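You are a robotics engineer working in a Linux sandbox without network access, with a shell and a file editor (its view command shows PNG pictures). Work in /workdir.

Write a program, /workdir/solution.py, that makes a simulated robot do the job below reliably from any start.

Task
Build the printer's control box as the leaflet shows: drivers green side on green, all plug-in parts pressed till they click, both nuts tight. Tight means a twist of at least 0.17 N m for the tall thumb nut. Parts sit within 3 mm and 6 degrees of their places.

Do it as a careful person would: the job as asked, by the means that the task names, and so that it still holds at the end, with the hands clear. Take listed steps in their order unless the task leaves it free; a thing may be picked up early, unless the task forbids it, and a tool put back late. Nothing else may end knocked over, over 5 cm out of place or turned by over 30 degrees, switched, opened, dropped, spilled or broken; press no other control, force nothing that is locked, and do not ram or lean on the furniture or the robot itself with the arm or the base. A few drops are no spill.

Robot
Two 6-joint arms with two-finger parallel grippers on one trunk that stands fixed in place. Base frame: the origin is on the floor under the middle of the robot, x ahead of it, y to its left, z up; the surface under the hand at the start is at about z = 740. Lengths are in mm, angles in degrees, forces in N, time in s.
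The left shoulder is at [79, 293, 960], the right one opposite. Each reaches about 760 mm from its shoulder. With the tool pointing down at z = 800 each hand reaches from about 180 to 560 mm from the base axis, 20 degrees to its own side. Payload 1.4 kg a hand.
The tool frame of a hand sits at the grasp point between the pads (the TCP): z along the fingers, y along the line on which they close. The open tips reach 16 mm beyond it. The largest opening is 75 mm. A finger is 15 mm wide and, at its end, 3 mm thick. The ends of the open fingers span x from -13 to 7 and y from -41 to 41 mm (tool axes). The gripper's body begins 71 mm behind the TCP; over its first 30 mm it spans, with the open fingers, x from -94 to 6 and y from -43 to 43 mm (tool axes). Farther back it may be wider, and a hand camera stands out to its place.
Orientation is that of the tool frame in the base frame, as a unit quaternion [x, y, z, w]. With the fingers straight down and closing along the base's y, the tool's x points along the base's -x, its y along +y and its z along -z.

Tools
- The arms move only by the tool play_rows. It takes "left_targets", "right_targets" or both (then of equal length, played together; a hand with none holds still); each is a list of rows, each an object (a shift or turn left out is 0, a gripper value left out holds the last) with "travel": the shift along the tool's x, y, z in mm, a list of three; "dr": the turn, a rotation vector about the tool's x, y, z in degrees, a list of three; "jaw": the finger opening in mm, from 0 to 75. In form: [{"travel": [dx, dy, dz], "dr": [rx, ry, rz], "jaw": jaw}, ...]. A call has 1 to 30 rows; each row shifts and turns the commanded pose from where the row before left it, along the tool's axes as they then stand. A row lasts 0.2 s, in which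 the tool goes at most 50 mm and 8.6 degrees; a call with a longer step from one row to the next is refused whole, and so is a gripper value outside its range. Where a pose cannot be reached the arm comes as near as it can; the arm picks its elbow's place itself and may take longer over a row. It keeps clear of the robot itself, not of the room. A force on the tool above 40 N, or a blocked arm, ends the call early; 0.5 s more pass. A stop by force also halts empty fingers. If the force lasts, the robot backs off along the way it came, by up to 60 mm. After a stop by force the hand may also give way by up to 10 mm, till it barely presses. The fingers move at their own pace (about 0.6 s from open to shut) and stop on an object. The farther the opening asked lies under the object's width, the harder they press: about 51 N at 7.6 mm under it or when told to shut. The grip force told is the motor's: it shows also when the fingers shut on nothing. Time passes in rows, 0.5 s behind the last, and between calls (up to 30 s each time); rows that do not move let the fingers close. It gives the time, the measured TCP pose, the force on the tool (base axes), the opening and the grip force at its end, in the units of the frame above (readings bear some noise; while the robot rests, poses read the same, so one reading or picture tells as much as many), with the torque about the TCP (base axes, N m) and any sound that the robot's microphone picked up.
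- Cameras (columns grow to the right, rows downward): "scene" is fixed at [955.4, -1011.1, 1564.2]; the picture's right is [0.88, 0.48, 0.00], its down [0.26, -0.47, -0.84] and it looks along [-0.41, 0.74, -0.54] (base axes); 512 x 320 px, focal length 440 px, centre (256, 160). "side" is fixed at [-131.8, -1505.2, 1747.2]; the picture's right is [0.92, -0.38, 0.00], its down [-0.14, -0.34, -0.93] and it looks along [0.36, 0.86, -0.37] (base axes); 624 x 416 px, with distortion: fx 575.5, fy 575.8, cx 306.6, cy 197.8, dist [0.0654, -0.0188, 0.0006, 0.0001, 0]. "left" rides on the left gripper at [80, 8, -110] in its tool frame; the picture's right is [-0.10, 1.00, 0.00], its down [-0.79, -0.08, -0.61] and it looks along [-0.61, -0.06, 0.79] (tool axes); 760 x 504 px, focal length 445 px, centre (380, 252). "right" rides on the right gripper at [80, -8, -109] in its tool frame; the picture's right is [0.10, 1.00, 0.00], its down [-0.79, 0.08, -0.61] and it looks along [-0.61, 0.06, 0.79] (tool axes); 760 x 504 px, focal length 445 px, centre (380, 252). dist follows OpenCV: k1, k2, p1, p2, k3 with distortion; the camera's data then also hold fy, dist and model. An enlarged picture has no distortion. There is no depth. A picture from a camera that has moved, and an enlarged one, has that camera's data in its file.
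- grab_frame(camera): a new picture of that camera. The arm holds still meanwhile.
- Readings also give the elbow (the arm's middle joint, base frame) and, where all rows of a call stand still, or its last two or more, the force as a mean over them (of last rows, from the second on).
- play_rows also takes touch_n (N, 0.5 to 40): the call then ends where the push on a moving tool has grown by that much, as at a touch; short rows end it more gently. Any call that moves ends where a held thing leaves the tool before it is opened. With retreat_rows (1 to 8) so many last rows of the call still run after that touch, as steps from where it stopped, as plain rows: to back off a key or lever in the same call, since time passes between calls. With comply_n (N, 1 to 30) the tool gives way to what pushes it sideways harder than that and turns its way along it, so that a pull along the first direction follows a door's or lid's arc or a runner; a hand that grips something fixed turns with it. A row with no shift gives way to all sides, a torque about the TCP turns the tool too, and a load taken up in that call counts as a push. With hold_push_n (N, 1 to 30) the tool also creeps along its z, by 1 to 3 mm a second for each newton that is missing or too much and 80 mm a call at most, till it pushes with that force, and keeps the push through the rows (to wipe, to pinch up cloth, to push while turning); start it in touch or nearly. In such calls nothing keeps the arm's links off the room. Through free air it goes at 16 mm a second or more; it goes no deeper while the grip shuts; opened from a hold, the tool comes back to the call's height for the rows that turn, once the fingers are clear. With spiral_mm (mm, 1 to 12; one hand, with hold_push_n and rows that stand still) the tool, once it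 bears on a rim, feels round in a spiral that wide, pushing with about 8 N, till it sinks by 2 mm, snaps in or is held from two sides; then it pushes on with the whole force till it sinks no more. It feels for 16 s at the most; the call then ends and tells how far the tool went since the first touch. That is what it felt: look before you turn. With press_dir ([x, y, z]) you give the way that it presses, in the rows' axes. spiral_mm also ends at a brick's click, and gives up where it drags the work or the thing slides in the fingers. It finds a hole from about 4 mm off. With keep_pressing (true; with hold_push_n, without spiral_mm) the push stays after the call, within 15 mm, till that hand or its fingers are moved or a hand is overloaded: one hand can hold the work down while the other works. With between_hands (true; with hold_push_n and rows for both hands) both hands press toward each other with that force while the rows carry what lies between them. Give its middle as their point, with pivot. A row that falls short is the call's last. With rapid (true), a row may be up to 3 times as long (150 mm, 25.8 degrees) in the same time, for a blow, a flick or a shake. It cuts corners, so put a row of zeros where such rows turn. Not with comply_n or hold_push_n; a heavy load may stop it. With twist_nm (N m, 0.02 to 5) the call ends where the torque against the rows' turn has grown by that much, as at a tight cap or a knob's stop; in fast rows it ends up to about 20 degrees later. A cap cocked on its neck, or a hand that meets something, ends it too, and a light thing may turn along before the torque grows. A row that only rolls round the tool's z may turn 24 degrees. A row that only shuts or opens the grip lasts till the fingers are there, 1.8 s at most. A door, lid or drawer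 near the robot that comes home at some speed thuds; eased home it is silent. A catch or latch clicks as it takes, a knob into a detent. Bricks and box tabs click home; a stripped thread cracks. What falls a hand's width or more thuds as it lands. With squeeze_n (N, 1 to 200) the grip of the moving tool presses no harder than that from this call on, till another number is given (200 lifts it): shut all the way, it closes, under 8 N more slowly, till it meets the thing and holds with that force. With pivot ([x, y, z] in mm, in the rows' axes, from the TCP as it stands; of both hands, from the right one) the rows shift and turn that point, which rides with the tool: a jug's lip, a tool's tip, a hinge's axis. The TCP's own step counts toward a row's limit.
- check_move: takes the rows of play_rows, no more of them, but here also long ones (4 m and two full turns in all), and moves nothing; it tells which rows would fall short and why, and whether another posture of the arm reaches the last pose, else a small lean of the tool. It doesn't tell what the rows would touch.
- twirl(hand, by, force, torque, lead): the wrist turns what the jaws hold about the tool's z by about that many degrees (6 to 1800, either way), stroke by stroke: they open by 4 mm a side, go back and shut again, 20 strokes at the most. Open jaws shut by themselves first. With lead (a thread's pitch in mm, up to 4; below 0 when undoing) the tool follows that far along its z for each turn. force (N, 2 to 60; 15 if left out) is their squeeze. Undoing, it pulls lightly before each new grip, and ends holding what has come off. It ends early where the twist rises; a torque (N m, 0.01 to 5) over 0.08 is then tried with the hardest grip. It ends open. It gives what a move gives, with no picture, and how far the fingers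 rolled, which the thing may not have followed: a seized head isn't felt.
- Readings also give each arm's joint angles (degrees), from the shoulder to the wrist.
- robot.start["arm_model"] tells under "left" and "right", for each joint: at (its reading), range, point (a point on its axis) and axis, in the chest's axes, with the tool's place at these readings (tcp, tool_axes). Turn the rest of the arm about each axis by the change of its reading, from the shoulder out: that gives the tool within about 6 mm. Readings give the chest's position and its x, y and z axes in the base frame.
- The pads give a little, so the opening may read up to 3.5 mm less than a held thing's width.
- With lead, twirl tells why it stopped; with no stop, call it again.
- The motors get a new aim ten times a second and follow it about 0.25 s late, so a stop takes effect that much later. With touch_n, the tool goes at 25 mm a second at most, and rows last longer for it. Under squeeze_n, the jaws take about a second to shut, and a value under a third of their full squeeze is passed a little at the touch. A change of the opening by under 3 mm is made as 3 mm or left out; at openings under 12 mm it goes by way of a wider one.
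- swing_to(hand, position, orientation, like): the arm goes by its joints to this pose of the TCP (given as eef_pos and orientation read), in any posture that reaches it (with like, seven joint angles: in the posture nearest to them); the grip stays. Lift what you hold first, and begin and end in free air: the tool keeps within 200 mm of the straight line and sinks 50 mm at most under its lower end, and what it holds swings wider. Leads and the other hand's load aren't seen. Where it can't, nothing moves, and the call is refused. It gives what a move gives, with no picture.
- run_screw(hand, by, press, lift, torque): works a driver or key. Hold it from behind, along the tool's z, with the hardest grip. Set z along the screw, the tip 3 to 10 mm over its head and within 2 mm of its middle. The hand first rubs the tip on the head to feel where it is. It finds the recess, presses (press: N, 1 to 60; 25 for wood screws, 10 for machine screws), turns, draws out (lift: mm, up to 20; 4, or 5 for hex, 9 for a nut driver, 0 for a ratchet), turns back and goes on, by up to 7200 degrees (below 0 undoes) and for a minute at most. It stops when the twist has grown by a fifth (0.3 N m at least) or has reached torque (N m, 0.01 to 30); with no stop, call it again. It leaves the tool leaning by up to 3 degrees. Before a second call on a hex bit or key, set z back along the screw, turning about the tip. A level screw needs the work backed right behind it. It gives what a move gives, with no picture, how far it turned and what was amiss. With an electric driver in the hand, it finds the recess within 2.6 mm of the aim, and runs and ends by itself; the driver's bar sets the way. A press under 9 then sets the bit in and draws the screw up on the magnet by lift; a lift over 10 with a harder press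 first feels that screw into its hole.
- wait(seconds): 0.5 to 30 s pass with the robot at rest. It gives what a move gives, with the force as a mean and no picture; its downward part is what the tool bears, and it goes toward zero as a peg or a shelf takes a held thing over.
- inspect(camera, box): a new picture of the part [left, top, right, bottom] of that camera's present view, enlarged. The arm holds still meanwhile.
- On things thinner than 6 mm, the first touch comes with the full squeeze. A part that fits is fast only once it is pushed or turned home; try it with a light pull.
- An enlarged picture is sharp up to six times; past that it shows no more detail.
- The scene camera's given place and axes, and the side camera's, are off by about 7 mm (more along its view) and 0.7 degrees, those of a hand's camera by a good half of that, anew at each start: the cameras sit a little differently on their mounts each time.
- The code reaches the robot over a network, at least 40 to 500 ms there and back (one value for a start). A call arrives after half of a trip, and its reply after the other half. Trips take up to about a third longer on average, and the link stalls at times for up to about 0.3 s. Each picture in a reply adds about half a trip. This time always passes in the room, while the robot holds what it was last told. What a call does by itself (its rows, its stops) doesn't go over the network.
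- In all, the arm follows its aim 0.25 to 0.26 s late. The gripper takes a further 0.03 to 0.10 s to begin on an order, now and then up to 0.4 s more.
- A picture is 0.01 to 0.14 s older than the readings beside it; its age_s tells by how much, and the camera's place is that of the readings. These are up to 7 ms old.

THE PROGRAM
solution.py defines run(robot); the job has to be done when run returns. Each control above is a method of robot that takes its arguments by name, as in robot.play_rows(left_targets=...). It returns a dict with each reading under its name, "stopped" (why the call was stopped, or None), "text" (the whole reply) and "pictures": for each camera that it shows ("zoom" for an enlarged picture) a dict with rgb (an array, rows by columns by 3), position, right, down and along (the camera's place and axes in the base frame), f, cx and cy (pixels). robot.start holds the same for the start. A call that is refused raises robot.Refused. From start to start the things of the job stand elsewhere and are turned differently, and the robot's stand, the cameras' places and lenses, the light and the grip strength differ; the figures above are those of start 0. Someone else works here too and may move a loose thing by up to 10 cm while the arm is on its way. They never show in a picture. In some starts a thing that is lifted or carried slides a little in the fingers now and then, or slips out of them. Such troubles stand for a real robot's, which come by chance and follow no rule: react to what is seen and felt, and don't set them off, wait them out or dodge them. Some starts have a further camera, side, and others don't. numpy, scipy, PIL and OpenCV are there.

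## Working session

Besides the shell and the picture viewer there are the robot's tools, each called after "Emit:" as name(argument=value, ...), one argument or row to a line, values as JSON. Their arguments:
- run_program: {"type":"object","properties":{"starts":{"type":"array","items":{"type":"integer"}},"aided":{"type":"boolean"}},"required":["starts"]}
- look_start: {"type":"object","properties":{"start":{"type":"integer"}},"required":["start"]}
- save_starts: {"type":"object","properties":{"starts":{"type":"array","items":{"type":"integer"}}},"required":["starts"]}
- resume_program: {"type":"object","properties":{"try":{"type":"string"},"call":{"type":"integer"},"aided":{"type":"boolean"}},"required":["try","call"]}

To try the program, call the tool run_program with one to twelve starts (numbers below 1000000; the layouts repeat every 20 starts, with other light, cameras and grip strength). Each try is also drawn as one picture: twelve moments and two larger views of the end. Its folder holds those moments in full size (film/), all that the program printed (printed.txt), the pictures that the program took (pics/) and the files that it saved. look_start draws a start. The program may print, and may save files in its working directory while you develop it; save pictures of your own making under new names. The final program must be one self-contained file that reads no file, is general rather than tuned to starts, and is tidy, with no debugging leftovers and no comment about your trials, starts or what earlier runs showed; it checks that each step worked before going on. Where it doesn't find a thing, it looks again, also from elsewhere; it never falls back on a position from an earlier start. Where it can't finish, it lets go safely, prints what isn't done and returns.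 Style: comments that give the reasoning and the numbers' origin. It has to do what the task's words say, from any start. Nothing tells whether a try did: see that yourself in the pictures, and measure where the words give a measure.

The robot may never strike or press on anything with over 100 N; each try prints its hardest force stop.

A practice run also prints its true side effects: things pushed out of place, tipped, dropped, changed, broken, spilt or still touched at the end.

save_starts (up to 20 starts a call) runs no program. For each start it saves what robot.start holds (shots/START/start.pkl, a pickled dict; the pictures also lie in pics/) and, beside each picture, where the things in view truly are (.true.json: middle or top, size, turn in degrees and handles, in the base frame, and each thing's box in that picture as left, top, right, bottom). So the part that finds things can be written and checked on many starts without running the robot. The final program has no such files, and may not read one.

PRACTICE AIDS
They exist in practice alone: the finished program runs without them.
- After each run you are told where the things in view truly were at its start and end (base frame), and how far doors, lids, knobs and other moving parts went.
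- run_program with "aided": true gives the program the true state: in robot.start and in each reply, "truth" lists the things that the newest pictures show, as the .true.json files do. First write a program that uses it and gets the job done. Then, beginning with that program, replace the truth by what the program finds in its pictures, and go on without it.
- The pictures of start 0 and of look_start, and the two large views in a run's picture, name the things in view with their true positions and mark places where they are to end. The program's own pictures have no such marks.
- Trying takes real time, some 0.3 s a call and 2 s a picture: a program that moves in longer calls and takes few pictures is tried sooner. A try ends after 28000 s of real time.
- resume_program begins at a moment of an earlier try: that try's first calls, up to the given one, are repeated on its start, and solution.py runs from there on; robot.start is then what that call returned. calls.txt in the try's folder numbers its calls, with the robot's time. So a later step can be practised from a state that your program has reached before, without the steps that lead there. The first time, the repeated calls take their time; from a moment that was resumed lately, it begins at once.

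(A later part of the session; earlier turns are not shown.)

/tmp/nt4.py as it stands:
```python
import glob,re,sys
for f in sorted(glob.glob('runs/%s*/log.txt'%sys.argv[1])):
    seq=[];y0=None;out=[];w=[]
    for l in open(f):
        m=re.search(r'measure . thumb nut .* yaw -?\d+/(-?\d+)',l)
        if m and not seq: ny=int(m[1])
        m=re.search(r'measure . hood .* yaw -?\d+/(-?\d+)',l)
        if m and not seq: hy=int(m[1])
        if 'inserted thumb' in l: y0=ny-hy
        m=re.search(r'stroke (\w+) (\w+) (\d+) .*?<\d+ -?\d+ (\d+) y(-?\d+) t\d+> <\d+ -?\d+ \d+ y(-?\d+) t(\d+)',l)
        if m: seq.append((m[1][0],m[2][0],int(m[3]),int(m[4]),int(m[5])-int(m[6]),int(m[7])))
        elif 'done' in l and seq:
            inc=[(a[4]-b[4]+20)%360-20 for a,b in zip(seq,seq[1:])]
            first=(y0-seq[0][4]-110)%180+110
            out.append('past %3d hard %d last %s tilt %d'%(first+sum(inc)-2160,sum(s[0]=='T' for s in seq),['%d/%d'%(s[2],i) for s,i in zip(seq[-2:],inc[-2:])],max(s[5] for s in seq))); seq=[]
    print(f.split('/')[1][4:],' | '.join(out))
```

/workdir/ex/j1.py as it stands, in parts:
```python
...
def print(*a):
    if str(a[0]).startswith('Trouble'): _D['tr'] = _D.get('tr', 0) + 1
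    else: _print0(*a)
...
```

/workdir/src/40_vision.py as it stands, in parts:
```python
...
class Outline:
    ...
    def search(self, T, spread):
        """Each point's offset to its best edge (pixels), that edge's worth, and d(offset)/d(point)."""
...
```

```bash
cd /workdir && cat src/60_hand.py; python3 /tmp/nt4.py 038
```

```text
# ---------------------------------------------------------------------------
# A hand: its motions and its camera
# ---------------------------------------------------------------------------

class Trouble(Exception):
    """A step has gone wrong; it may be tried again."""


class Part:
    """A thing that has been found, with its pose T in the base frame.

    failed     are the grasps that went wrong on it.
    surprises  counts how often it has turned out to lie otherwise than it seemed.
    lost       it has to be searched for.
    vouched    while one hand holds it, the other has seen its attitude.
    votes      is the evidence that it is this way round.
    """

    def __init__(self, kind, T):
        self.kind, self.T = kind, T
        self.failed, self.surprises, self.lost, self.vouched, self.votes = [], 0, False, False, 0

    def vote(self, found, view, blockers):
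        """Which way round a part is shows only in a few colours, so all its pictures get a say."""
        if self.kind.handed:
            self.votes += found.agreement - overlay(self.kind.shape, found.T @ flip(Z), view, blockers)[1]
            if self.votes < 0:
                self.votes, found.T = -self.votes, found.T @ flip(Z)

    @property
    def middle(self):
        return carry(self.T, self.kind.shape.middle)

    @property
    def corners(self):
        return carry(self.T, self.kind.bulk.corners)


# The part of the table that the hands can serve, as cells 30 mm apart.
CELLS = np.array(list(itertools.product(range(130, 700, 30), range(-500, 660, 30), [TABLE + 10])), float)


class Bench:
    """The robot's latest readings, and what is known of the table."""

    def __init__(self, robot):
        self.robot, self.readings = robot, dict(robot.start)
        self.parts, self.built, self.lookouts, self.heard = [], [], [], ''
        self.random, self.roughness = np.random.default_rng(0), np.ones(len(CELLS))
        self.hands = [Hand(self, 'left', 1), Hand(self, 'right', -1)]
        self.hands[0].other, self.hands[1].other = self.hands[1], self.hands[0]
        # Corners of the ground that is known to be free of tall things: at first that before the robot.
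        self.ground = np.array([[100, -600], [100, 600], [480, 0]], float)

    def call(self, control, **arguments):
        try:
            reply = getattr(self.robot, control)(**arguments)
        except self.robot.Refused as refusal:
            raise Trouble(f'{control} was refused: {refusal}')
        self.readings.update(reply)
        self.heard += ''.join(line for line in reply['text'].splitlines() if line.startswith('heard'))
        return reply

    def add(self, part):
        self.parts.append(part)
        self.ground = np.vstack([self.ground, part.corners[:, :2]])

    def knows(self, part):
        """Whether a find is only another sight of a known part. Where parts are built in, a fit may be far off."""
        def within(other):
            if other in self.built and part.kind is NUT:
                return 32
            return 20 if other in self.built and gap(other.T, part.T)[1] < 12 else 10

        return any(other.kind is part.kind and not other.lost and norm(other.middle - part.middle) < within(other)
                   for other in self.parts)

    def build_in(self, part, T):
        part.T = T
        self.built.append(part)

    @property
    def top(self):
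        """The box is told by its uppermost large part."""
        return [part for part in self.built if not part.kind.small][-1]

    def move(self, part, T):
        """Note a part's new pose; what has been built moves as one."""
        change = T @ inv(part.T)
        for other in self.built if part in self.built else [part]:
            other.T = change @ other.T

    def beyond(self, points):
        """How far each point lies outside the known ground; below 0 inside."""
        sides = ConvexHull(self.ground).equations
        return (points[:, :2] @ sides[:, :2].T + sides[:, 2]).max(1)

    def overstep(self, points):
        """How far points pass into the leaflet, which stands behind all parts and leans back by 20 degrees."""
        return (points[..., 0] - 0.36 * (points[..., 2] - TABLE)).max(-1) - self.ground[:, 0].max() - 20


# The tool's attitudes from which the camera is tried: any heading, and leaning up to 40 degrees.
ATTITUDES = np.array([turn(yaw * Z) @ turn(pitch * Y) @ turn(lean * X) @ DOWN for yaw in range(0, 360, 20)
                      for pitch in (-40, -20, 0, 20, 40) for lean in (-20, 0, 20)])


class Hand:
    """One arm with its gripper and camera. load is the part that it holds, and hold the grasp on it."""

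    # The lowest point of hand and load travels this far above the table: over the parts and the bin's rim.
    TRAVEL = 95

    def __init__(self, bench, name, side):
        self.bench, self.name, self.arm = bench, name, Arm(side)
        self.load = self.hold = self.other = None
        self.rest = pose(DOWN, [250, 440 * side, 970])
        picture = bench.readings['pictures'][name]
        axes = Rotation.from_matrix(np.c_[picture['right'], picture['down'], picture['along']]).as_matrix()
        self.mount = inv(self.reading) @ pose(axes, picture['position'])
        self.white, self.f, self.size = white_of(picture['rgb']), picture['f'], np.array(picture['rgb'].shape[1::-1])

    def read(self, what):
        return self.bench.readings[f'{self.name}_{what}']

    @property
    def reading(self):
        return pose(Rotation.from_quat(self.read('orientation')).as_matrix(), self.read('eef_pos'))

    @property
    def q(self):
        """The joints, from the pose: that is told more finely than they are."""
        return self.arm.inverse(self.reading)

    @property
    def T(self):
        return self.arm.true_pose(self.q)

    @property
    def downward(self):
        return (-self.T[2, :3]).tolist()

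    @property
    def opening(self):
        return self.read('grip_width')

    @property
    def touching(self):
        """At rest in free air the force reads under 4 N."""
        return norm(self.read('contact_force')) > 6.5

    @property
    def extent(self):
        """The corners of the hand and its load, in the tool's frame."""
        corners = gripper(round(self.opening)).corners
        return np.vstack([corners, carry(inv(self.hold.T), self.load.kind.bulk.corners)]) if self.load else corners

    # --- Motion

    def act(self, control, **arguments):
        """One call to the robot, after which the load must still be between the fingers."""
        before = self.opening
        reply = self.bench.call(control, **arguments)
        if self.load:
            self.bench.move(self.load, self.T @ inv(self.hold.T))
            if self.opening < before - 1.5:
                raise Trouble(f'the {self.load.kind.name} slipped in the {self.name} hand')
        return reply

    def play(self, rows, **options):
        return self.act('play_rows', **{f'{self.name}_targets': rows}, **options)

    def follow(self, path, pace=35, **options):
        """Move through true poses, at most pace mm a row. A still row at the end lets the soft arm come to rest.

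        Tells whether a twist that was asked for has ended the move."""
        rows, here = [], self.reading
        for T in path:
            there = self.arm.forward(self.arm.nearest(T))
            distance, degrees = gap(here, there)
            # A row may turn by 8.6 degrees.
            n = int(max(distance / pace, degrees / 8)) + 1
            poses = [blend(here, there, i / n) for i in range(n + 1)]
            steps = [inv(a) @ b for a, b in zip(poses, poses[1:])]
            rows += [{'travel': step[:3, 3].tolist(), 'dr': turn_of(step).tolist()} for step in steps]
            here = there
        rows.append({})
        for first in range(0, len(rows), 30):
            stopped = self.play(rows[first:first + 30], **options)['stopped']
            if stopped and 'twist_nm' in options and 'torque' in stopped:
                return True
            if stopped:
                raise Trouble(f'the {self.name} hand was stopped: {stopped}')
        return False

    def settle(self, T, within=0.6, tries=4, pace=20):
        """Go straight to T. The soft joints leave the tool some millimetres off, so ask again for the rest."""
        for _ in range(tries):
            distance, degrees = gap(self.T, T)
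            if distance < within and degrees < 1.2 * within or self.touching:
                break
            self.follow([T], pace)

    def kept_out(self, T, extent):
        """T, raised to the travelling height, and moved off the robot's body and the leaflet as far as needed."""
        T = self.arm.cleared(shift(over(TABLE + self.TRAVEL, carry(T, extent)[:, 2].min()) * Z) @ T, 18)
        return shift(-over(self.bench.overstep(carry(T, extent)), 0) * X) @ T

    def travel(self, T):
        """Go anywhere: up, across and down. The TCP goes straight while the wrist turns joint by joint,
        which never runs into a joint's end. If the other hand is in the way, go round."""
        here, extent = self.T, self.extent
        own, other = gripper(round(self.opening)), gripper(round(self.other.opening))
        best = None
        for via in ([], [T @ shift(-90 * Z)], [self.rest, T @ shift(-90 * Z)]):
            ends, path = [self.kept_out(P, extent) for P in (here, *via, T)], []
            for A, B in zip(ends, ends[1:]):
                a, b = self.arm.nearest(A), self.arm.nearest(B)
                for share in np.linspace(0, 1, int(max(np.abs(b - a).max() / 7, gap(A, B)[0] / 33)) + 2):
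                    path.append(self.kept_out(self.arm.placed(a + share * (b - a), blend(A, B, share)[:3, 3]), extent))
            points = carry_each(inv(self.other.T) @ np.array(path), np.vstack([own.skin, extent]))
            clear = other.clearance(points.reshape(-1, 3)).min()
            if best is None or clear > best[0] + 5:
                best = clear, path
            if clear > 25:
                break
        path = best[1]
        self.follow(self.arm.line(here, path[0]) + path[1:] + self.arm.line(path[-1], T))
        if max(gap(self.T, self.arm.true_pose(self.arm.nearest(T)))) > 25:
            self.untangle()
            raise Trouble(f'the {self.name} hand does not follow')

    def untangle(self):
        """Rows can't lead the arm out of a wrong posture. A swing by the joints can, but may sink by 50 mm."""
        if carry(self.T, self.extent)[:, 2].min() > TABLE + 80:
            self.act('swing_to', hand=self.name, position=self.rest[:3, 3].tolist(), orientation=[0, 1, 0, 0],
                     like=np.insert(self.arm.inverse(self.rest), 2, 0).tolist())

    def withdraw(self):
        """Make room for the other hand. A load stays low over the table, in case it slips out."""
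        T = pose(DOWN, [380, 330 * self.arm.side, 880]) if self.load else self.rest
        if gap(self.T, T)[0] > 30:
            self.travel(T)

    def set_jaws(self, opening):
        """Changes under 3 mm aren't made as asked, so they are left out."""
        if abs(opening - self.opening) >= 3:
            self.play([{'jaw': float(min(opening, 75))}])

    def shut(self, squeeze=200):
        self.play([{'jaw': 0}], squeeze_n=squeeze)

    # --- Camera

    @property
    def eye(self):
        return self.T @ self.mount

    def photo(self):
        return View(self.bench.call('grab_frame', camera=self.name)['pictures'][self.name], self.white)

    def zoom(self, points, margin):
        """An enlarged picture of these points (base frame), with a margin in mm."""
        points = carry(inv(self.eye), points)
        size, f = self.size, self.f
        pixels = points[:, :2] / np.maximum(points[:, 2:], 20) * f + size / 2
        low, high = (np.clip(a, 0, size) for a in (pixels.min(0), pixels.max(0)))
        half = size / 2 * np.clip(((high - low + 2 * margin * f / points[:, 2].mean()) / size).max(), 1 / 6, 1)
        middle = np.clip((low + high) / 2, half, size - half)
        reply = self.bench.call('inspect', camera=self.name, box=np.r_[middle - half, middle + half].tolist())
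        return View(reply['pictures']['zoom'], self.white)

    def blockers(self, part=None):
        """What may hide a part from this camera, as (shape, pose in the camera's frame)."""
        back = inv(self.eye)
        found = [(fingers(round(self.opening)), inv(self.mount))] + [(STAND, back)] * bool(self.eye[0, 3] < PLATE[0])
        if part and gap(self.other.T, part.T)[0] < 150:
            tool = part.T @ self.other.hold.T if part is self.other.load else self.other.T
            found.append((fingers(round(self.other.opening)), back @ tool))
        return found + [(other.kind.shape, back @ other.T) for other in self.bench.parts if part and other is not part
                        and norm(other.middle - part.middle) < other.kind.shape.radius + part.kind.shape.radius + 40]

    def locate(self, part, reach, doubt, views):
        """Fit a part near its last pose; reach (mm) and doubt (mm, degrees) say how far off that may be."""
        T, mm, degrees = inv(self.eye) @ part.T, np.full(3, doubt[0], float), np.full(3, doubt[1], float)
        if part in self.bench.built:
            # The box stays flat on the table, which the calibrated camera sees within 1.5 degrees.
            up = part.T[2, :3]
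            T = T @ spin(unit(np.cross(Z, up)) * over(angle(Z, up), 1.5))
            mm[2], degrees[:2] = mm[2] / 2, 1
        elif part is self.load and max(gap(part.kind.pinched(self.hold).T, self.hold.T)) < 3:
            # Between flat pads it can only slide along them and swing about the line on which they close.
            pinched = part.kind.pinched(self.hold).T
            T, across = inv(pinched @ self.mount), np.abs(pinched[:3, 1]) > 0.5
            mm[across], degrees[~across] = 0.3, 0.4
        if part.kind is NUT:
            degrees[2] = max(degrees[2], 5)
        return max((track(shape, T, views, self.blockers(part), reach, (mm, degrees)) for shape in part.kind.looks),
                   key=lambda found: found.score)

    def measure(self, part, reach, doubt, views=None):
        """Correct a part's pose from a picture. Tells whether the part shows there."""
        views = views or [self.zoom(part.corners, reach + 2)]
        return self.note(part, self.locate(part, reach, doubt, views), views[0], self.blockers(part))

    def note(self, part, found, view, blockers):
        if not part.kind.accepts(found):
            return False
        if gap(self.eye @ found.T, part.T)[1] > 60:
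            part.votes = 0
        part.vote(found, view, blockers)
        if part.kind is NUT:
            # Its turn about its own axis is ours to choose: as it was or, lying, with a grip's axis level.
            axes = (self.eye @ found.T)[:3, :3]
            lying = abs(axes[2, 2]) < 0.8 and part not in (self.load, self.other.load)
            found.T = found.T @ spin(heading((Z if lying else part.T[:3, 0]) @ axes) * Z)
        self.bench.move(part, self.eye @ found.T)
        if part is self.load:
            self.hold = self.hold.at(inv(self.mount @ found.T))
        return True

    def viewpoints(self, target, distance, height=TRAVEL, steep=43):
        """The safe poses in which the camera looks steeply at target, 15 degrees above its axis, over the fingers."""
        ray = self.mount[:3, :3] @ unit([0, -0.27, 1])
        turns = ATTITUDES[ATTITUDES[:, 2] @ ray < -np.sin(np.radians(steep))]
        poses = stack(turns, target - turns @ (self.mount[:3, 3] + distance * ray))
        points = carry_each(poses, self.extent)
        return poses[(self.arm.room(poses) > 6) & (points[..., 2].min(1) > TABLE + height)
                     & (self.bench.overstep(points) < 0)]
start500 past  76 hard 1 last ['29/21', '81/76'] tilt 0 | past 103 hard 2 last ['140/91', '96/12'] tilt 0
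start502 past  90 hard 1 last ['21/19', '93/86'] tilt 0 | past  33 hard 1 last ['22/16', '74/38'] tilt 0
start504 past  82 hard 1 last ['27/18', '89/84'] tilt 0 | past  89 hard 2 last ['140/85', '37/8'] tilt 0
start508 past  85 hard 1 last ['24/22', '88/85'] tilt 0 | past  89 hard 2 last ['100/81', '28/7'] tilt 0
start509 past  81 hard 1 last ['22/20', '88/81'] tilt 0 | past  38 hard 1 last ['25/11', '44/41'] tilt 0
start511 past  99 hard 2 last ['140/89', '140/13'] tilt 0 | past  49 hard 2 last ['140/47', '141/13'] tilt 2
start512 past  84 hard 1 last ['24/23', '103/80'] tilt 0 | past  80 hard 1 last ['14/14', '88/82'] tilt 0
start513 
start514 past  89 hard 1 last ['23/23', '110/86'] tilt 0 | past  38 hard 1 last ['7/6', '118/51'] tilt 0
start516 past  79 hard 1 last ['35/24', '88/78'] tilt 0 | past  33 hard 1 last ['8/6', '59/43'] tilt 0
start518 past  83 hard 1 last ['20/23', '96/78'] tilt 0 | past  36 hard 1 last ['11/15', '57/42'] tilt 4
start519 past  88 hard 1 last ['22/22', '118/86'] tilt 1 | past  83 hard 1 last ['25/16', '88/85'] tilt 0
```

```bash
cd /workdir && for s in 502 516; do echo == $s; awk '/checkpoint.*done 10/{f=1} f' runs/038_start$s/log.txt | grep -E 'stroke|wind|inserted|tighten|checkpoint' | cut -c1-190 | awk 'NR<8 || /wind/ || NR>14'; done
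```

```text
== 502
1197   2140 == checkpoint 1197 done 10
== 516
1230   2260 == checkpoint 1230 done 10
```

```bash
cd /workdir && for s in 502 516; do echo == $s; awk '/checkpoint.*done 9/{f=1} f' runs/038_start$s/log.txt | grep -E 'stroke|wind|inserted|tighten|checkpoint' | cut -c1-170 ; done
```

```text
== 502
 959   1691 == checkpoint 959 done 9
1020   1779 == checkpoint 1020 holding thumb nut
1035   1799 == checkpoint 1035 inserted thumb nut
1040   1811 == checkpoint 1040 started
1040   1811 tighten 2.8501353986441 left 140 0.0 [374.2  74.2 798.5] [-18.5  43.1 -88.3]
1061   1853 stroke False False 139 w 22.6 14.7 at [ 2.8  0.1 49.4] F [0.9 1.4 0. ] Tq [ 5. -9.  1.] <365 222 787 y83 t0> <390 140 755 y104 t0>
1068   1869 stroke False False 140 w 23.2 9.1 at [ 0.8  0.2 48.2] F [ 1.5 -0.1  2.4] Tq [-4.  4.  4.] <365 223 786 y-56 t0> <390 141 754 y104 t0>
1074   1884 stroke False False 139 w 22.4 14.0 at [ 2.3  0.6 50. ] F [ 0.8 -0.6  2.7] Tq [2. 2. 2.] <366 224 786 y167 t0> <391 141 754 y104 t0>
1081   1900 stroke False False 139 w 22.6 14.8 at [ 2.1 -0.1 49.2] F [-0.7 -1.5  4.5] Tq [  3. -17.   4.] <366 224 785 y27 t0> <391 142 754 y104 t0>
1087   1916 stroke False False 139 w 22.8 15.9 at [ 2.1 -0.1 50.5] F [ 1.3 -0.9 -0.2] Tq [ 5. -9.  1.] <367 225 785 y-110 t0> <391 142 754 y104 t0>
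1093   1932 stroke False False 139 w 22.4 15.6 at [ 1.4  0.1 50.4] F [-0.5 -0.8  1.1] Tq [ 5. -2.  4.] <367 225 784 y110 t0> <392 143 754 y104 t0>
1100   1948 stroke False False 139 w 22.6 14.3 at [ 0.9 -0.6 49.5] F [ 0.5 -0.5  2.5] Tq [ 4. -1.  6.] <368 226 784 y-29 t0> <392 143 754 y104 t0>
1107   1965 stroke False False 139 w 22.6 14.5 at [ 0.5  0.7 49.3] F [ 0.2 -0.9  1.7] Tq [-1.  2.  0.] <368 226 784 y-167 t0> <392 143 754 y104 t0>
1114   1981 stroke False False 139 w 22.4 15.4 at [ 1.   0.6 48.6] F [ 0.4 -0.6  6.4] Tq [-7. -1.  1.] <368 226 783 y53 t0> <392 144 754 y104 t0>
1122   1999 stroke False False 139 w 22.8 14.4 at [ 0.9 -0.6 49.4] F [ 0.7 -0.5  1.9] Tq [2. 8. 2.] <368 227 783 y-86 t0> <392 144 754 y104 t0>
1129   2016 stroke False False 139 w 22.4 14.6 at [ 0.2 -0.5 49.3] F [-0.3 -0.2 -0.5] Tq [4. 0. 6.] <368 227 783 y137 t0> <393 144 754 y103 t0>
1136   2033 stroke False False 139 w 22.6 13.7 at [ 0.   0.3 49.2] F [1.6 0.3 2.6] Tq [-8. -2.  1.] <369 227 782 y-4 t0> <393 145 754 y103 t0>
1143   2049 stroke False False 139 w 22.6 15.8 at [ 0.  -0.3 48.9] F [ 0.8 -1.1  3.3] Tq [ 1. -4.  4.] <369 228 782 y-140 t0> <393 145 754 y103 t0>
1151   2067 stroke False False 139 w 22.4 16.3 at [ 1.   0.5 50.7] F [ 1.1 -0.4  2.6] Tq [-3. -6.  0.] <369 228 781 y81 t0> <393 145 754 y103 t0>
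1158   2084 stroke False False 139 w 22.8 13.9 at [-0.3  0.2 48.2] F [ 0.9 -0.1  1.7] Tq [1. 1. 0.] <369 228 781 y-58 t0> <393 145 754 y103 t0>
1165   2097 stroke False True 22 w 22.4 15.3 at [-2.   0.9 50. ] F [ 1.5 -0.2  1.2] Tq [-13. -12. -13.] <370 228 782 y-74 t0> <393 146 755 y103 t0>
1172   2106 wind 0.11 [-0.5 -0.8  0.6] <371 229 782 y-79 t0> <394 146 755 y103 t0>
1174   2108 wind 0.18 [-0.1 -0.4  0.3] <371 229 781 y-87 t0> <394 146 755 y103 t0>
1176   2111 wind 0.20 [0.4 0.3 0.4] <372 229 781 y-95 t0> <395 146 755 y102 t0>
1178   2113 wind 0.31 [-0.5  0.2  2. ] <373 229 781 y-102 t0> <395 146 754 y102 t0>
1180   2115 wind 0.40 [ 0.2 -0.3  0.5] <373 229 781 y-107 t0> <395 146 755 y102 t0>
1182   2117 wind 0.31 [1.6 0.1 0.1] <373 229 781 y-108 t0> <395 146 755 y102 t0>
1184   2120 wind 0.21 [ 0.3 -0.3  2. ] <373 230 781 y-109 t0> <395 146 754 y102 t0>
1186   2122 wind 0.34 [1.3 1.7 1.5] <373 229 781 y-109 t0> <395 146 755 y102 t0>
1188   2124 wind 0.43 [2.7 0.4 2.5] <373 229 781 y-112 t0> <395 146 754 y102 t0>
1190   2127 wind 0.41 [ 1.9 -0.5  0.3] <373 229 781 y-113 t0> <395 146 754 y102 t0>
1190   2127 stroke True True 74 w 22.2 57.9 at [-0.2  0.4 50.6] F [ 1.9 -0.5  0.3] Tq [ 1. -5. 41.] <373 229 781 y-113 t0> <395 146 754 y102 t0>
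1197   2140 == checkpoint 1197 done 10
== 516
 967   1762 == checkpoint 967 done 9
1009   1820 == checkpoint 1009 holding thumb nut
1069   1919 == checkpoint 1069 inserted thumb nut
1074   1932 == checkpoint 1074 started
1074   1932 tighten 3.2121645837917914 right 140 0.0 [395.1  89.7 803.7] [-32.1 -34.2 -88.3]
1095   1972 stroke False False 139 w 22.9 15.3 at [ 1.4 -0.7 49.1] F [ 1.7 -0.1  1.7] Tq [ 2. -5.  3.] <360 -55 786 y29 t0> <392 25 754 y-115 t0>
1102   1989 stroke False False 139 w 22.9 15.8 at [ 2.1  0.8 48.3] F [ 2.1 -0.4  1.1] Tq [ 4. -1.  1.] <359 -56 786 y-109 t0> <391 24 754 y-115 t0>
1109   2005 stroke False False 139 w 22.3 16.7 at [ 1.6  1.2 49.3] F [1.4 0.1 2.3] Tq [ 4. -3.  1.] <359 -57 786 y111 t0> <391 23 754 y-115 t0>
1117   2023 stroke False False 140 w 22.9 14.9 at [ 1.6  0.6 49.6] F [ 1.  -0.5  1.2] Tq [-3. -4.  1.] <358 -57 785 y-28 t0> <390 23 754 y-115 t0>
1124   2039 stroke False False 139 w 22.6 14.8 at [ 1.2  1.2 49.3] F [ 0.5 -0.6  4. ] Tq [4. 3. 0.] <358 -58 785 y-166 t0> <390 22 754 y-114 t0>
1131   2056 stroke False False 139 w 22.3 14.6 at [ 1.8  0.7 49. ] F [-0.3  0.5  2.6] Tq [-11.  -2.   3.] <358 -59 784 y54 t0> <389 22 754 y-114 t0>
1138   2072 stroke False False 139 w 22.9 14.9 at [ 1.6 -0.5 49.1] F [ 0.9 -0.7  0.8] Tq [ 6.  0. -2.] <357 -59 784 y-85 t0> <389 21 754 y-114 t0>
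1145   2090 stroke False False 139 w 22.3 15.4 at [ 1.9  0.3 48.7] F [-0.1 -0.5  0.1] Tq [ 7. -4.  3.] <356 -59 784 y138 t0> <388 21 755 y-114 t0>
1152   2106 stroke False False 139 w 22.6 14.6 at [ 1.5  0.2 48.9] F [ 2.  -0.3  2.4] Tq [-3. -1.  3.] <356 -60 783 y-2 t0> <387 20 754 y-114 t0>
1159   2123 stroke False False 139 w 22.6 15.3 at [ 1.8  0.1 48.9] F [ 0.1 -0.8  0.1] Tq [-7. -1. -1.] <355 -60 783 y-140 t0> <387 20 755 y-115 t0>
1166   2139 stroke False False 139 w 22.3 16.5 at [ 1.4 -0.8 48.2] F [1.6 0.1 2.1] Tq [15.  1.  0.] <354 -60 783 y81 t0> <386 20 754 y-115 t0>
1173   2156 stroke False False 140 w 22.6 14.4 at [ 1.3  0.6 48.9] F [0.4 0.3 1. ] Tq [ 2.  0. -2.] <353 -60 782 y-59 t0> <386 20 755 y-115 t0>
1180   2173 stroke False False 139 w 22.6 15.1 at [ 1.4  1.8 49. ] F [ 0.5 -0.1  0. ] Tq [ 3.  3. -1.] <353 -60 782 y164 t0> <385 19 755 y-115 t0>
1187   2189 stroke False False 140 w 22.3 15.4 at [ 1.2  0.  48.2] F [1.5 0.5 1.9] Tq [0. 8. 6.] <352 -60 781 y23 t0> <385 19 754 y-115 t0>
1195   2207 stroke False False 139 w 22.9 15.0 at [ 0.8  0.3 49.6] F [0.6 0.4 0.6] Tq [4. 4. 2.] <352 -60 781 y-115 t0> <384 19 755 y-115 t0>
1201   2219 stroke False True 8 w 22.3 15.5 at [ 0.4  0.9 50.2] F [0.3 0.2 2.4] Tq [14.  1. -3.] <352 -60 781 y-121 t0> <384 19 754 y-115 t0>
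1209   2228 wind 0.10 [-1.2 -0.4  0.5] <352 -60 781 y-127 t0> <384 19 755 y-115 t0>
1211   2231 wind 0.16 [-1.1  0.8  0.4] <351 -60 782 y-135 t0> <384 19 755 y-115 t0>
1213   2233 wind 0.15 [-1.1 -1.   0.4] <351 -60 781 y-142 t0> <384 19 755 y-115 t0>
1215   2235 wind 0.14 [-0.8  0.4  0.3] <350 -60 782 y-144 t0> <384 19 755 y-116 t0>
1217   2238 wind 0.30 [-3.8 -0.7  1.6] <350 -60 782 y-147 t0> <384 20 755 y-116 t0>
1219   2240 wind 0.31 [-1.7  0.1  0.2] <350 -59 782 y-153 t0> <383 20 755 y-116 t0>
1221   2242 wind 0.38 [-0.3  1.1  0.1] <349 -59 782 y-160 t0> <383 20 755 y-116 t0>
1223   2245 wind 0.42 [-2.6  1.7 -0.8] <349 -59 782 y-166 t0> <383 20 755 y-117 t0>
1223   2245 stroke True True 59 w 22.0 58.9 at [ 0.9 -0.5 49.5] F [-2.6  1.7 -0.8] Tq [-4. -9. 42.] <349 -59 782 y-166 t0> <383 20 755 y-117 t0>
1230   2260 == checkpoint 1230 done 10
```

```bash
cd /workdir && cat > /tmp/nt5.py <<'E'
import glob,re,sys
for f in sorted(glob.glob('runs/%s*/log.txt'%sys.argv[1])):
    seq=[];y0=None;tot=None;out=[]
    for l in open(f):
        m=re.search(r'measure . thumb nut .* yaw -?\d+/(-?\d+)',l)
        if m and tot is None: ny=int(m[1])
        m=re.search(r'measure . hood .* yaw -?\d+/(-?\d+)',l)
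        if m and tot is None: hy=int(m[1])
        if 'inserted thumb' in l: y0=ny-hy
        m=re.search(r'(stroke (\w+) (\w+) (\d+)|wind (-?[\d.]+)) .*?<\d+ -?\d+ (\d+) y(-?\d+) t\d+> <\d+ -?\d+ \d+ y(-?\d+) t(\d+)',l)
        if m:
            y=int(m[7])-int(m[8])
            if tot is None: tot=(y0-y-110)%180+110
            else: tot+=(last-y+20)%360-20
            last=y
            if m[5]: out.append('%d:%d'%(tot-2160,round(100*float(m[5]))))
            elif tot>2000: out.append('[%s%s %d]'%(m[2][0],m[3][0],tot-2160))
        elif 'done' in l and tot is not None:
            print(f.split('/')[1][9:],' '.join(out)); out=[]; tot=None
E
python3 /tmp/nt5.py 038
```

```text
500 [FF -21] [FT 0] 6:8 13:14 22:11 28:16 35:20 42:19 49:22 56:27 63:29 70:36 76:37 [TT 76]
500 [FF -24] [FT 0] 6:8 14:9 21:12 28:15 32:16 36:19 41:24 48:25 55:33 62:34 69:33 76:36 81:35 86:39 88:33 89:26 89:21 90:28 91:34 [TT 91] 92:24 93:24 94:37 95:34 96:29 96:22 97:34 99:41 100:31 100:28 101:31 102:38 103:37 [TT 103]
502 [FF -113] [FF -15] [FT 4] 10:9 18:14 24:14 31:17 38:22 45:22 52:25 58:31 66:31 71:32 77:30 84:37 90:37 [TT 90]
502 [FF -21] [FT -5] 0:11 8:18 15:20 22:31 27:40 28:31 29:21 29:34 32:43 33:41 [TT 33]
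504 [FF -20] [FT -2] 5:6 13:13 20:16 28:15 35:20 42:23 48:27 54:30 60:30 68:31 74:40 82:41 [TT 82]
504 [FF -157] [FF -18] [FT -4] 3:6 11:13 18:14 25:14 33:22 40:24 47:30 54:29 61:35 68:31 75:40 76:33 75:23 76:20 77:32 80:33 81:25 81:21 81:22 [TT 81] 82:28 83:22 83:22 84:36 89:43 [TT 89]
508 [FF -22] [FT 0] 6:12 14:9 21:15 29:15 36:14 42:23 49:27 57:28 64:35 71:35 79:37 85:41 [TT 85]
508 [FF -123] [FF -24] [FT 1] 6:8 15:12 22:13 29:18 35:22 42:25 49:28 56:27 62:32 69:36 76:32 80:33 81:32 82:22 [TT 82] 82:26 82:24 83:39 89:45 [TT 89]
509 [FF -20] [FT 0] 7:8 14:22 21:13 29:12 36:17 42:24 49:21 54:26 61:25 68:32 75:36 81:38 [TT 81]
509 [FF -154] [FF -14] [FT -3] 4:11 11:12 18:14 24:32 31:41 38:50 [TT 38]
511 [FF -157] [FF -18] [FT -3] 4:12 11:13 19:15 26:13 33:16 40:22 48:24 55:24 60:30 61:24 61:14 62:28 67:36 74:34 79:33 84:34 85:29 86:22 86:21 [TT 86] 87:30 87:23 87:19 88:34 90:32 90:22 90:10 91:26 91:38 92:30 93:22 93:19 94:38 96:35 96:26 96:17 97:28 98:40 99:34 [TT 99]
511 [FF -32] [FT -11] -5:7 3:14 10:19 17:25 20:26 21:14 21:22 24:35 30:38 30:33 31:27 31:19 32:25 33:36 33:30 34:23 34:25 35:36 36:33 [TT 36] 36:14 38:30 41:38 42:33 42:18 42:15 43:38 44:33 45:28 45:19 45:31 46:39 47:30 47:20 47:24 48:40 49:30 49:20 49:18 [TT 49]
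512 [FF -157] [FF -19] [FT 4] 11:9 18:21 26:14 32:18 40:24 47:23 53:25 61:32 68:35 75:38 76:32 76:26 78:38 84:37 [TT 84]
512 [FF -156] [FF -16] [FT -2] 5:9 13:11 20:13 26:14 33:18 40:21 46:23 53:40 59:31 67:34 74:37 80:42 [TT 80]
514 [FF -158] [FF -20] [FT 3] 9:7 17:12 25:12 32:16 39:21 46:26 53:32 60:29 66:36 73:33 74:25 74:20 75:32 82:43 89:43 [TT 89]
514 [FF -158] [FF -19] [FT -13] -7:9 2:13 8:20 16:26 23:34 30:39 32:35 32:32 33:24 33:34 34:41 35:34 36:29 36:26 37:44 38:42 [TT 38]
516 [FF -23] [FT 1] 7:10 14:11 20:16 26:14 32:17 39:20 46:21 52:23 59:27 67:35 73:36 79:39 [TT 79]
516 [FF -154] [FF -16] [FT -10] -4:10 4:16 11:15 12:14 15:30 21:31 28:38 33:42 [TT 33]
518 [FF -155] [FF -18] [FT 5] 11:8 19:16 26:14 33:20 41:17 48:23 55:24 60:32 61:24 62:34 69:34 76:37 83:41 [TT 83]
518 [FF -120] [FF -21] [FT -6] -2:13 5:12 12:11 13:18 18:25 23:34 29:42 36:50 [TT 36]
519 [FF -158] [FF -20] [FT 2] 7:7 16:13 22:12 30:15 37:19 43:21 50:28 58:22 65:31 71:38 75:35 76:32 77:30 78:34 82:39 88:41 [TT 88]
519 [FF -158] [FF -18] [FT -2] 3:10 12:13 19:14 26:18 34:17 41:26 48:28 55:31 62:32 69:35 77:37 83:37 [TT 83]
```

```bash
cd /workdir && ls runs/038_start502 runs/038_start502/film | head -40; ls runs/038_start502/pics | tail -5; grep -n "HOOD\b\|def hood\|def case\|def nut\|_SEAT" src/50_parts.py | head -20; cat devtail.py
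```

```text
runs/038_start502:
calls.txt
ck
film
film.png
fits
fits.pkl
log.txt
pics
printed.txt
solution.py

runs/038_start502/film:
00_0s.png
01_58s.png
02_112s.png
03_203s.png
04_321s.png
05_504s.png
06_698s.png
07_915s.png
08_1146s.png
09_1416s.png
10_1742s.png
11_2140s.png
968_zoom.png
976_zoom.json
976_zoom.png
983_zoom.json
983_zoom.png
215:HOOD = Kind(
244:CARD_SEAT, HOOD_SEAT, NUT_SEATS = shift(13.6 * Z), shift(RIM * Z), [shift([x, 0, 6]) for x in STUDS]
245:STEPS = ([(CARD, CASE, CARD_SEAT)]
248:         + [(HOOD, CASE, HOOD_SEAT)]
249:         + [(NUT, HOOD, seat) for seat in NUT_SEATS])


# ======================= development harness (never part of the final program) =======================
import builtins as _bi, pickle as _pk, time as _tm, os as _os, sys as _sys, traceback as _tb
np.set_printoptions(precision=1, suppress=True, linewidth=200)
_D = dict(n=0, log=None, bench=None, fits=[], t0=_tm.time(), truth={}, base=0)
def L(*a):
    if _D['log'] is None: _D['log'] = open('log.txt', 'w')
    b = _D['bench']
    _bi.print('%4d %6.0f' % (_D['n'], b.readings.get('time_s', 0) if b else 0), *a, file=_D['log'], flush=True)
KINDS = {k.name: k for k in (DRIVER, TERMINAL, FUSE, NUT, CARD, HOOD, CASE)}
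_TN = {'motor driver': 'motor driver', 'terminal block': 'terminal block', 'fuse': 'flat fuse', 'thumb nut': 'tall thumb nut', 'card': 'controller card', 'hood': 'fan hood', 'case': 'controller case'}
_call0 = Bench.call
def _call(self, control, **a):
    _D['bench'] = self; _D['n'] += 1
    r = _call0(self, control, **a)
    if r.get('truth') and control in ('grab_frame', 'inspect'): _D['truth'] = r['truth']
    if control in ('grab_frame', 'inspect'): _D['k'] = _D.get('k', -1) + 1
    else:
        ex = [l for l in r['text'].split('\n') if l and not l.startswith(('time_s', 'left_', 'right_', 'chest', 'left joints', 'right joints', 'truth', 'head pan'))]
        h = a.get('hand') or ('left' if 'left_targets' in a else 'right')
        rows = a.get(h + '_targets', [])
        L('   .', control if control != 'play_rows' else '', h[0], len(rows), 'd', np.sum([x.get('travel', [0, 0, 0]) for x in rows] + [[0, 0, 0]], 0), [x['jaw'] for x in rows if 'jaw' in x] or '',
          {k: v for k, v in a.items() if 'targets' not in k and k != 'hand'} or '', 'at', np.array(r[h + '_eef_pos']), 'F', np.array(r[h + '_contact_force']), 'w', r[h + '_grip_width'], r['stopped'] or '', ' | '.join(ex)[:300])
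    return r
Bench.call = _call
_view0 = View.__init__
def _view(self, picture, white):
    _view0(self, picture, white); self.n = _D['n']; self.rgb = picture['rgb']; self.meta = dict(n=_D['n'], k=_D['k'], f=picture['f'], cx=picture['cx'], cy=picture['cy'], white=white)
View.__init__ = _view
def _sname(sh):
    for k in KINDS.values():
        if sh in k.looks: return k.name
    return ('fingers', round(2 * (np.abs(sh.corners[:, 1]).min() + .2)))
def _draw(tag, shape, F, view, blockers):
    im = view.rgb.copy()
    o = Outline(shape, F.T, view, blockers, 3000)
    for u in view.pixel(carry(F.T, o.points)): cv2.circle(im, (int((u[0] - .5) * 16), int((u[1] - .5) * 16)), 18, (255, 0, 255), -1, cv2.LINE_AA, 4)
    cv2.putText(im, '%d %s q%.2f a%.2f n%d' % (view.n, tag, F.quality, F.agreement, F.count), (5, 24), 0, .8, (255, 255, 0), 2, cv2.LINE_AA)
    _os.makedirs('fits', exist_ok=True); cv2.imwrite('fits/%04d_%s.jpg' % (view.n, tag.replace(' ', '_')), im[..., ::-1], [1, 85])
def _terr(kind, T):
    ts = [t for t in _D['truth'] if t['name'] == _TN[kind.name]]
    if not ts: return ''
    m = carry(T, kind.shape.middle); t = min(ts, key=lambda t: norm(m - t['centre']))
    return 'vs truth %s yaw %.0f/%.0f tilt %.0f/%.0f' % (m - t['centre'], heading(T[:3, 0]), t['yaw'], angle(T[:3, 2], Z), t['tilt'])
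def _keep(fn, rec):
    with open('fits.pkl', 'ab') as f: _pk.dump((fn, rec), f)
_track0, _rec0, _case0, _meas0, _ident0 = track, recognise, recognise_case, Hand.measure, identify
def track(shape, T, views, blockers, reach, doubt):
    F = _track0(shape, T, views, blockers, reach, doubt)
    nut = shape in NUT.looks[1:]
    if nut and F.score <= _D['F'].score: return F
    _D['F'] = F
    _keep('track', dict(shape=_sname(shape), T=T, views=[v.meta for v in views], blockers=[(_sname(s), P) for s, P in blockers], reach=reach, doubt=doubt, out=F.T, q=F.quality, a=F.agreement))
    _draw(str(_sname(shape)), shape, F, views[0], blockers); return F
def recognise(kind, view, place, up, blockers):
    F = _rec0(kind, view, place, up, blockers); _D['F'] = F
    _keep('recognise', dict(shape=kind.name, views=[view.meta], place=place, up=up, blockers=[(_sname(s), P) for s, P in blockers], out=F.T, q=F.quality, a=F.agreement))
    _draw('new ' + kind.name, kind.shape, F, view, blockers); return F
def recognise_case(view, back, blockers):
    F = _case0(view, back, blockers); _D['F'] = F
    _keep('case', dict(shape='case', views=[view.meta], back=back, blockers=[(_sname(s), P) for s, P in blockers], out=F.T, q=F.quality, a=F.agreement))
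    _draw('new case', CASE.shape, F, view, blockers); return F
def _meas(self, part, *a, **k):
    T0 = part.T; ok = _meas0(self, part, *a, **k); F = _D['F']; P = self.eye @ F.T; m = part.kind.shape.middle
    L('measure', self.name[0], part.kind.name, 'OK' if ok else 'BAD', 'q%.2f a%.2f n%d' % (F.quality, F.agreement, F.count), 'moved(tool)', self.T[:3, :3].T @ (carry(P, m) - carry(T0, m)), self.T[:3, :3].T @ turn_of(P @ inv(T0)), _terr(part.kind, P), 'v%.2f' % part.votes if part.kind.handed else '')
    return ok
Hand.measure = _meas
def identify(hand, kind, place, *a, **k):
    p = _ident0(hand, kind, place, *a, **k); F = _D['F']; P = hand.eye @ F.T
    L('identify', hand.name[0], kind.name, 'OK' if p[0] else 'BAD', place, 'q%.2f a%.2f n%d' % (F.quality, F.agreement, F.count), 'low %.0f' % (carry(P, kind.bulk.corners)[:, 2].min() - TABLE), _terr(kind, P)); return p
_cal0 = calibrate
def calibrate(s):
    r = _cal0(s); L('calibrate', r, [(a.offsets, a.foot_shift) for a in dict.fromkeys(a for a, _, _ in s)]); return r
class _P(_pk.Pickler):
    def persistent_id(self, o):
        if isinstance(o, Kind): return ('kind', o.name)
        if o is _D['robot']: return ('robot', 0)
        if isinstance(o, type) and o.__name__ in ('Bench', 'Hand', 'Arm', 'Part', 'Grasp', 'Job'): return ('cls', o.__name__)
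def _plain(o, memo):
    if id(o) in memo: return ('ref', memo[id(o)])
    if isinstance(o, Kind): return ('kind', o.name)
    if o is _D['robot']: return ('robot',)
    if type(o).__name__ in ('Bench', 'Hand', 'Arm', 'Part', 'Grasp', 'Job'):
        memo[id(o)] = k = len(memo); return ('obj', k, type(o).__name__, {a: _plain(v, memo) for a, v in o.__dict__.items() if a != 'readings'})
    if isinstance(o, (list, tuple)): return ('list', isinstance(o, tuple), [_plain(v, memo) for v in o])
    if isinstance(o, dict): return ('dict', [(_plain(k, memo), _plain(v, memo)) for k, v in o.items()])
    return ('val', o)
def _rich(p, memo):
    t = p[0]
    if t == 'ref': return memo[p[1]]
    if t == 'kind': return KINDS[p[1]]
    if t == 'robot': return _D['robot']
    if t == 'obj':
        memo[p[1]] = o = object.__new__(globals()[p[2]])
        for a, v in p[3].items(): o.__dict__[a] = _rich(v, memo)
        return o
    if t == 'list': return (tuple if p[1] else list)(_rich(v, memo) for v in p[2])
    if t == 'dict': return {_rich(k, memo): _rich(v, memo) for k, v in p[1]}
    return p[1]
def checkpoint(o, tag=''):
    _os.makedirs('ck', exist_ok=True); b = _D['bench']
    _pk.dump((_D['n'], _plain(o, {}), {k: v for k, v in b.readings.items() if k not in ('pictures', 'truth')}), open('ck/%d.pkl' % _D['n'], 'wb')); L('== checkpoint', _D['n'], tag)
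def restore(path):
    n, p, r = _pk.load(open(path, 'rb')); o = _rich(p, {}); b = o if isinstance(o, Bench) else o.bench
    b.readings = dict(r); b.readings.update(_D['robot'].start if _D['robot'] else {}); _D['n'] = n; _D['bench'] = b; return o
_print0 = _bi.print
def desc(g): return 'w%.0f pad%s a%+.0f'%(g.width,carry(g.T,[1,0,12]),angle(g.T[:3,2],-Z)*np.sign(g.T[2,0]+1e-6))
def off(hand, base, seat):
    D = inv(base.T @ seat) @ hand.load.T; return 'off %s %s' % (D[:3, 3], turn_of(D))
def peek(cam, at, half=60, tag='peek'):
    """a zoom of the scene camera, for the record only"""
    p = _D['robot'].start['pictures'].get(cam) or _D.get('scene'); d = np.array(at) - p['position']
    u = np.array([d @ p['right'], d @ p['down']]) / (d @ p['along']) * p['f'] + [p['cx'], p['cy']]
    _D['bench'].call('inspect', camera=cam, box=[float(v) for v in (u[0] - half, u[1] - half * .625, u[0] + half, u[1] + half * .625)])
def tru(name, near=None):
    ts = [t for t in _D['bench'].readings.get('truth', []) if name in t['name'] and (near is None or norm(near.middle - t['centre']) < 40)]
    return ' '.join('<%d %d %d y%d t%d>' % (*t['centre'], t['yaw'], t['tilt']) for t in ts)
def extra(*a): pass
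```

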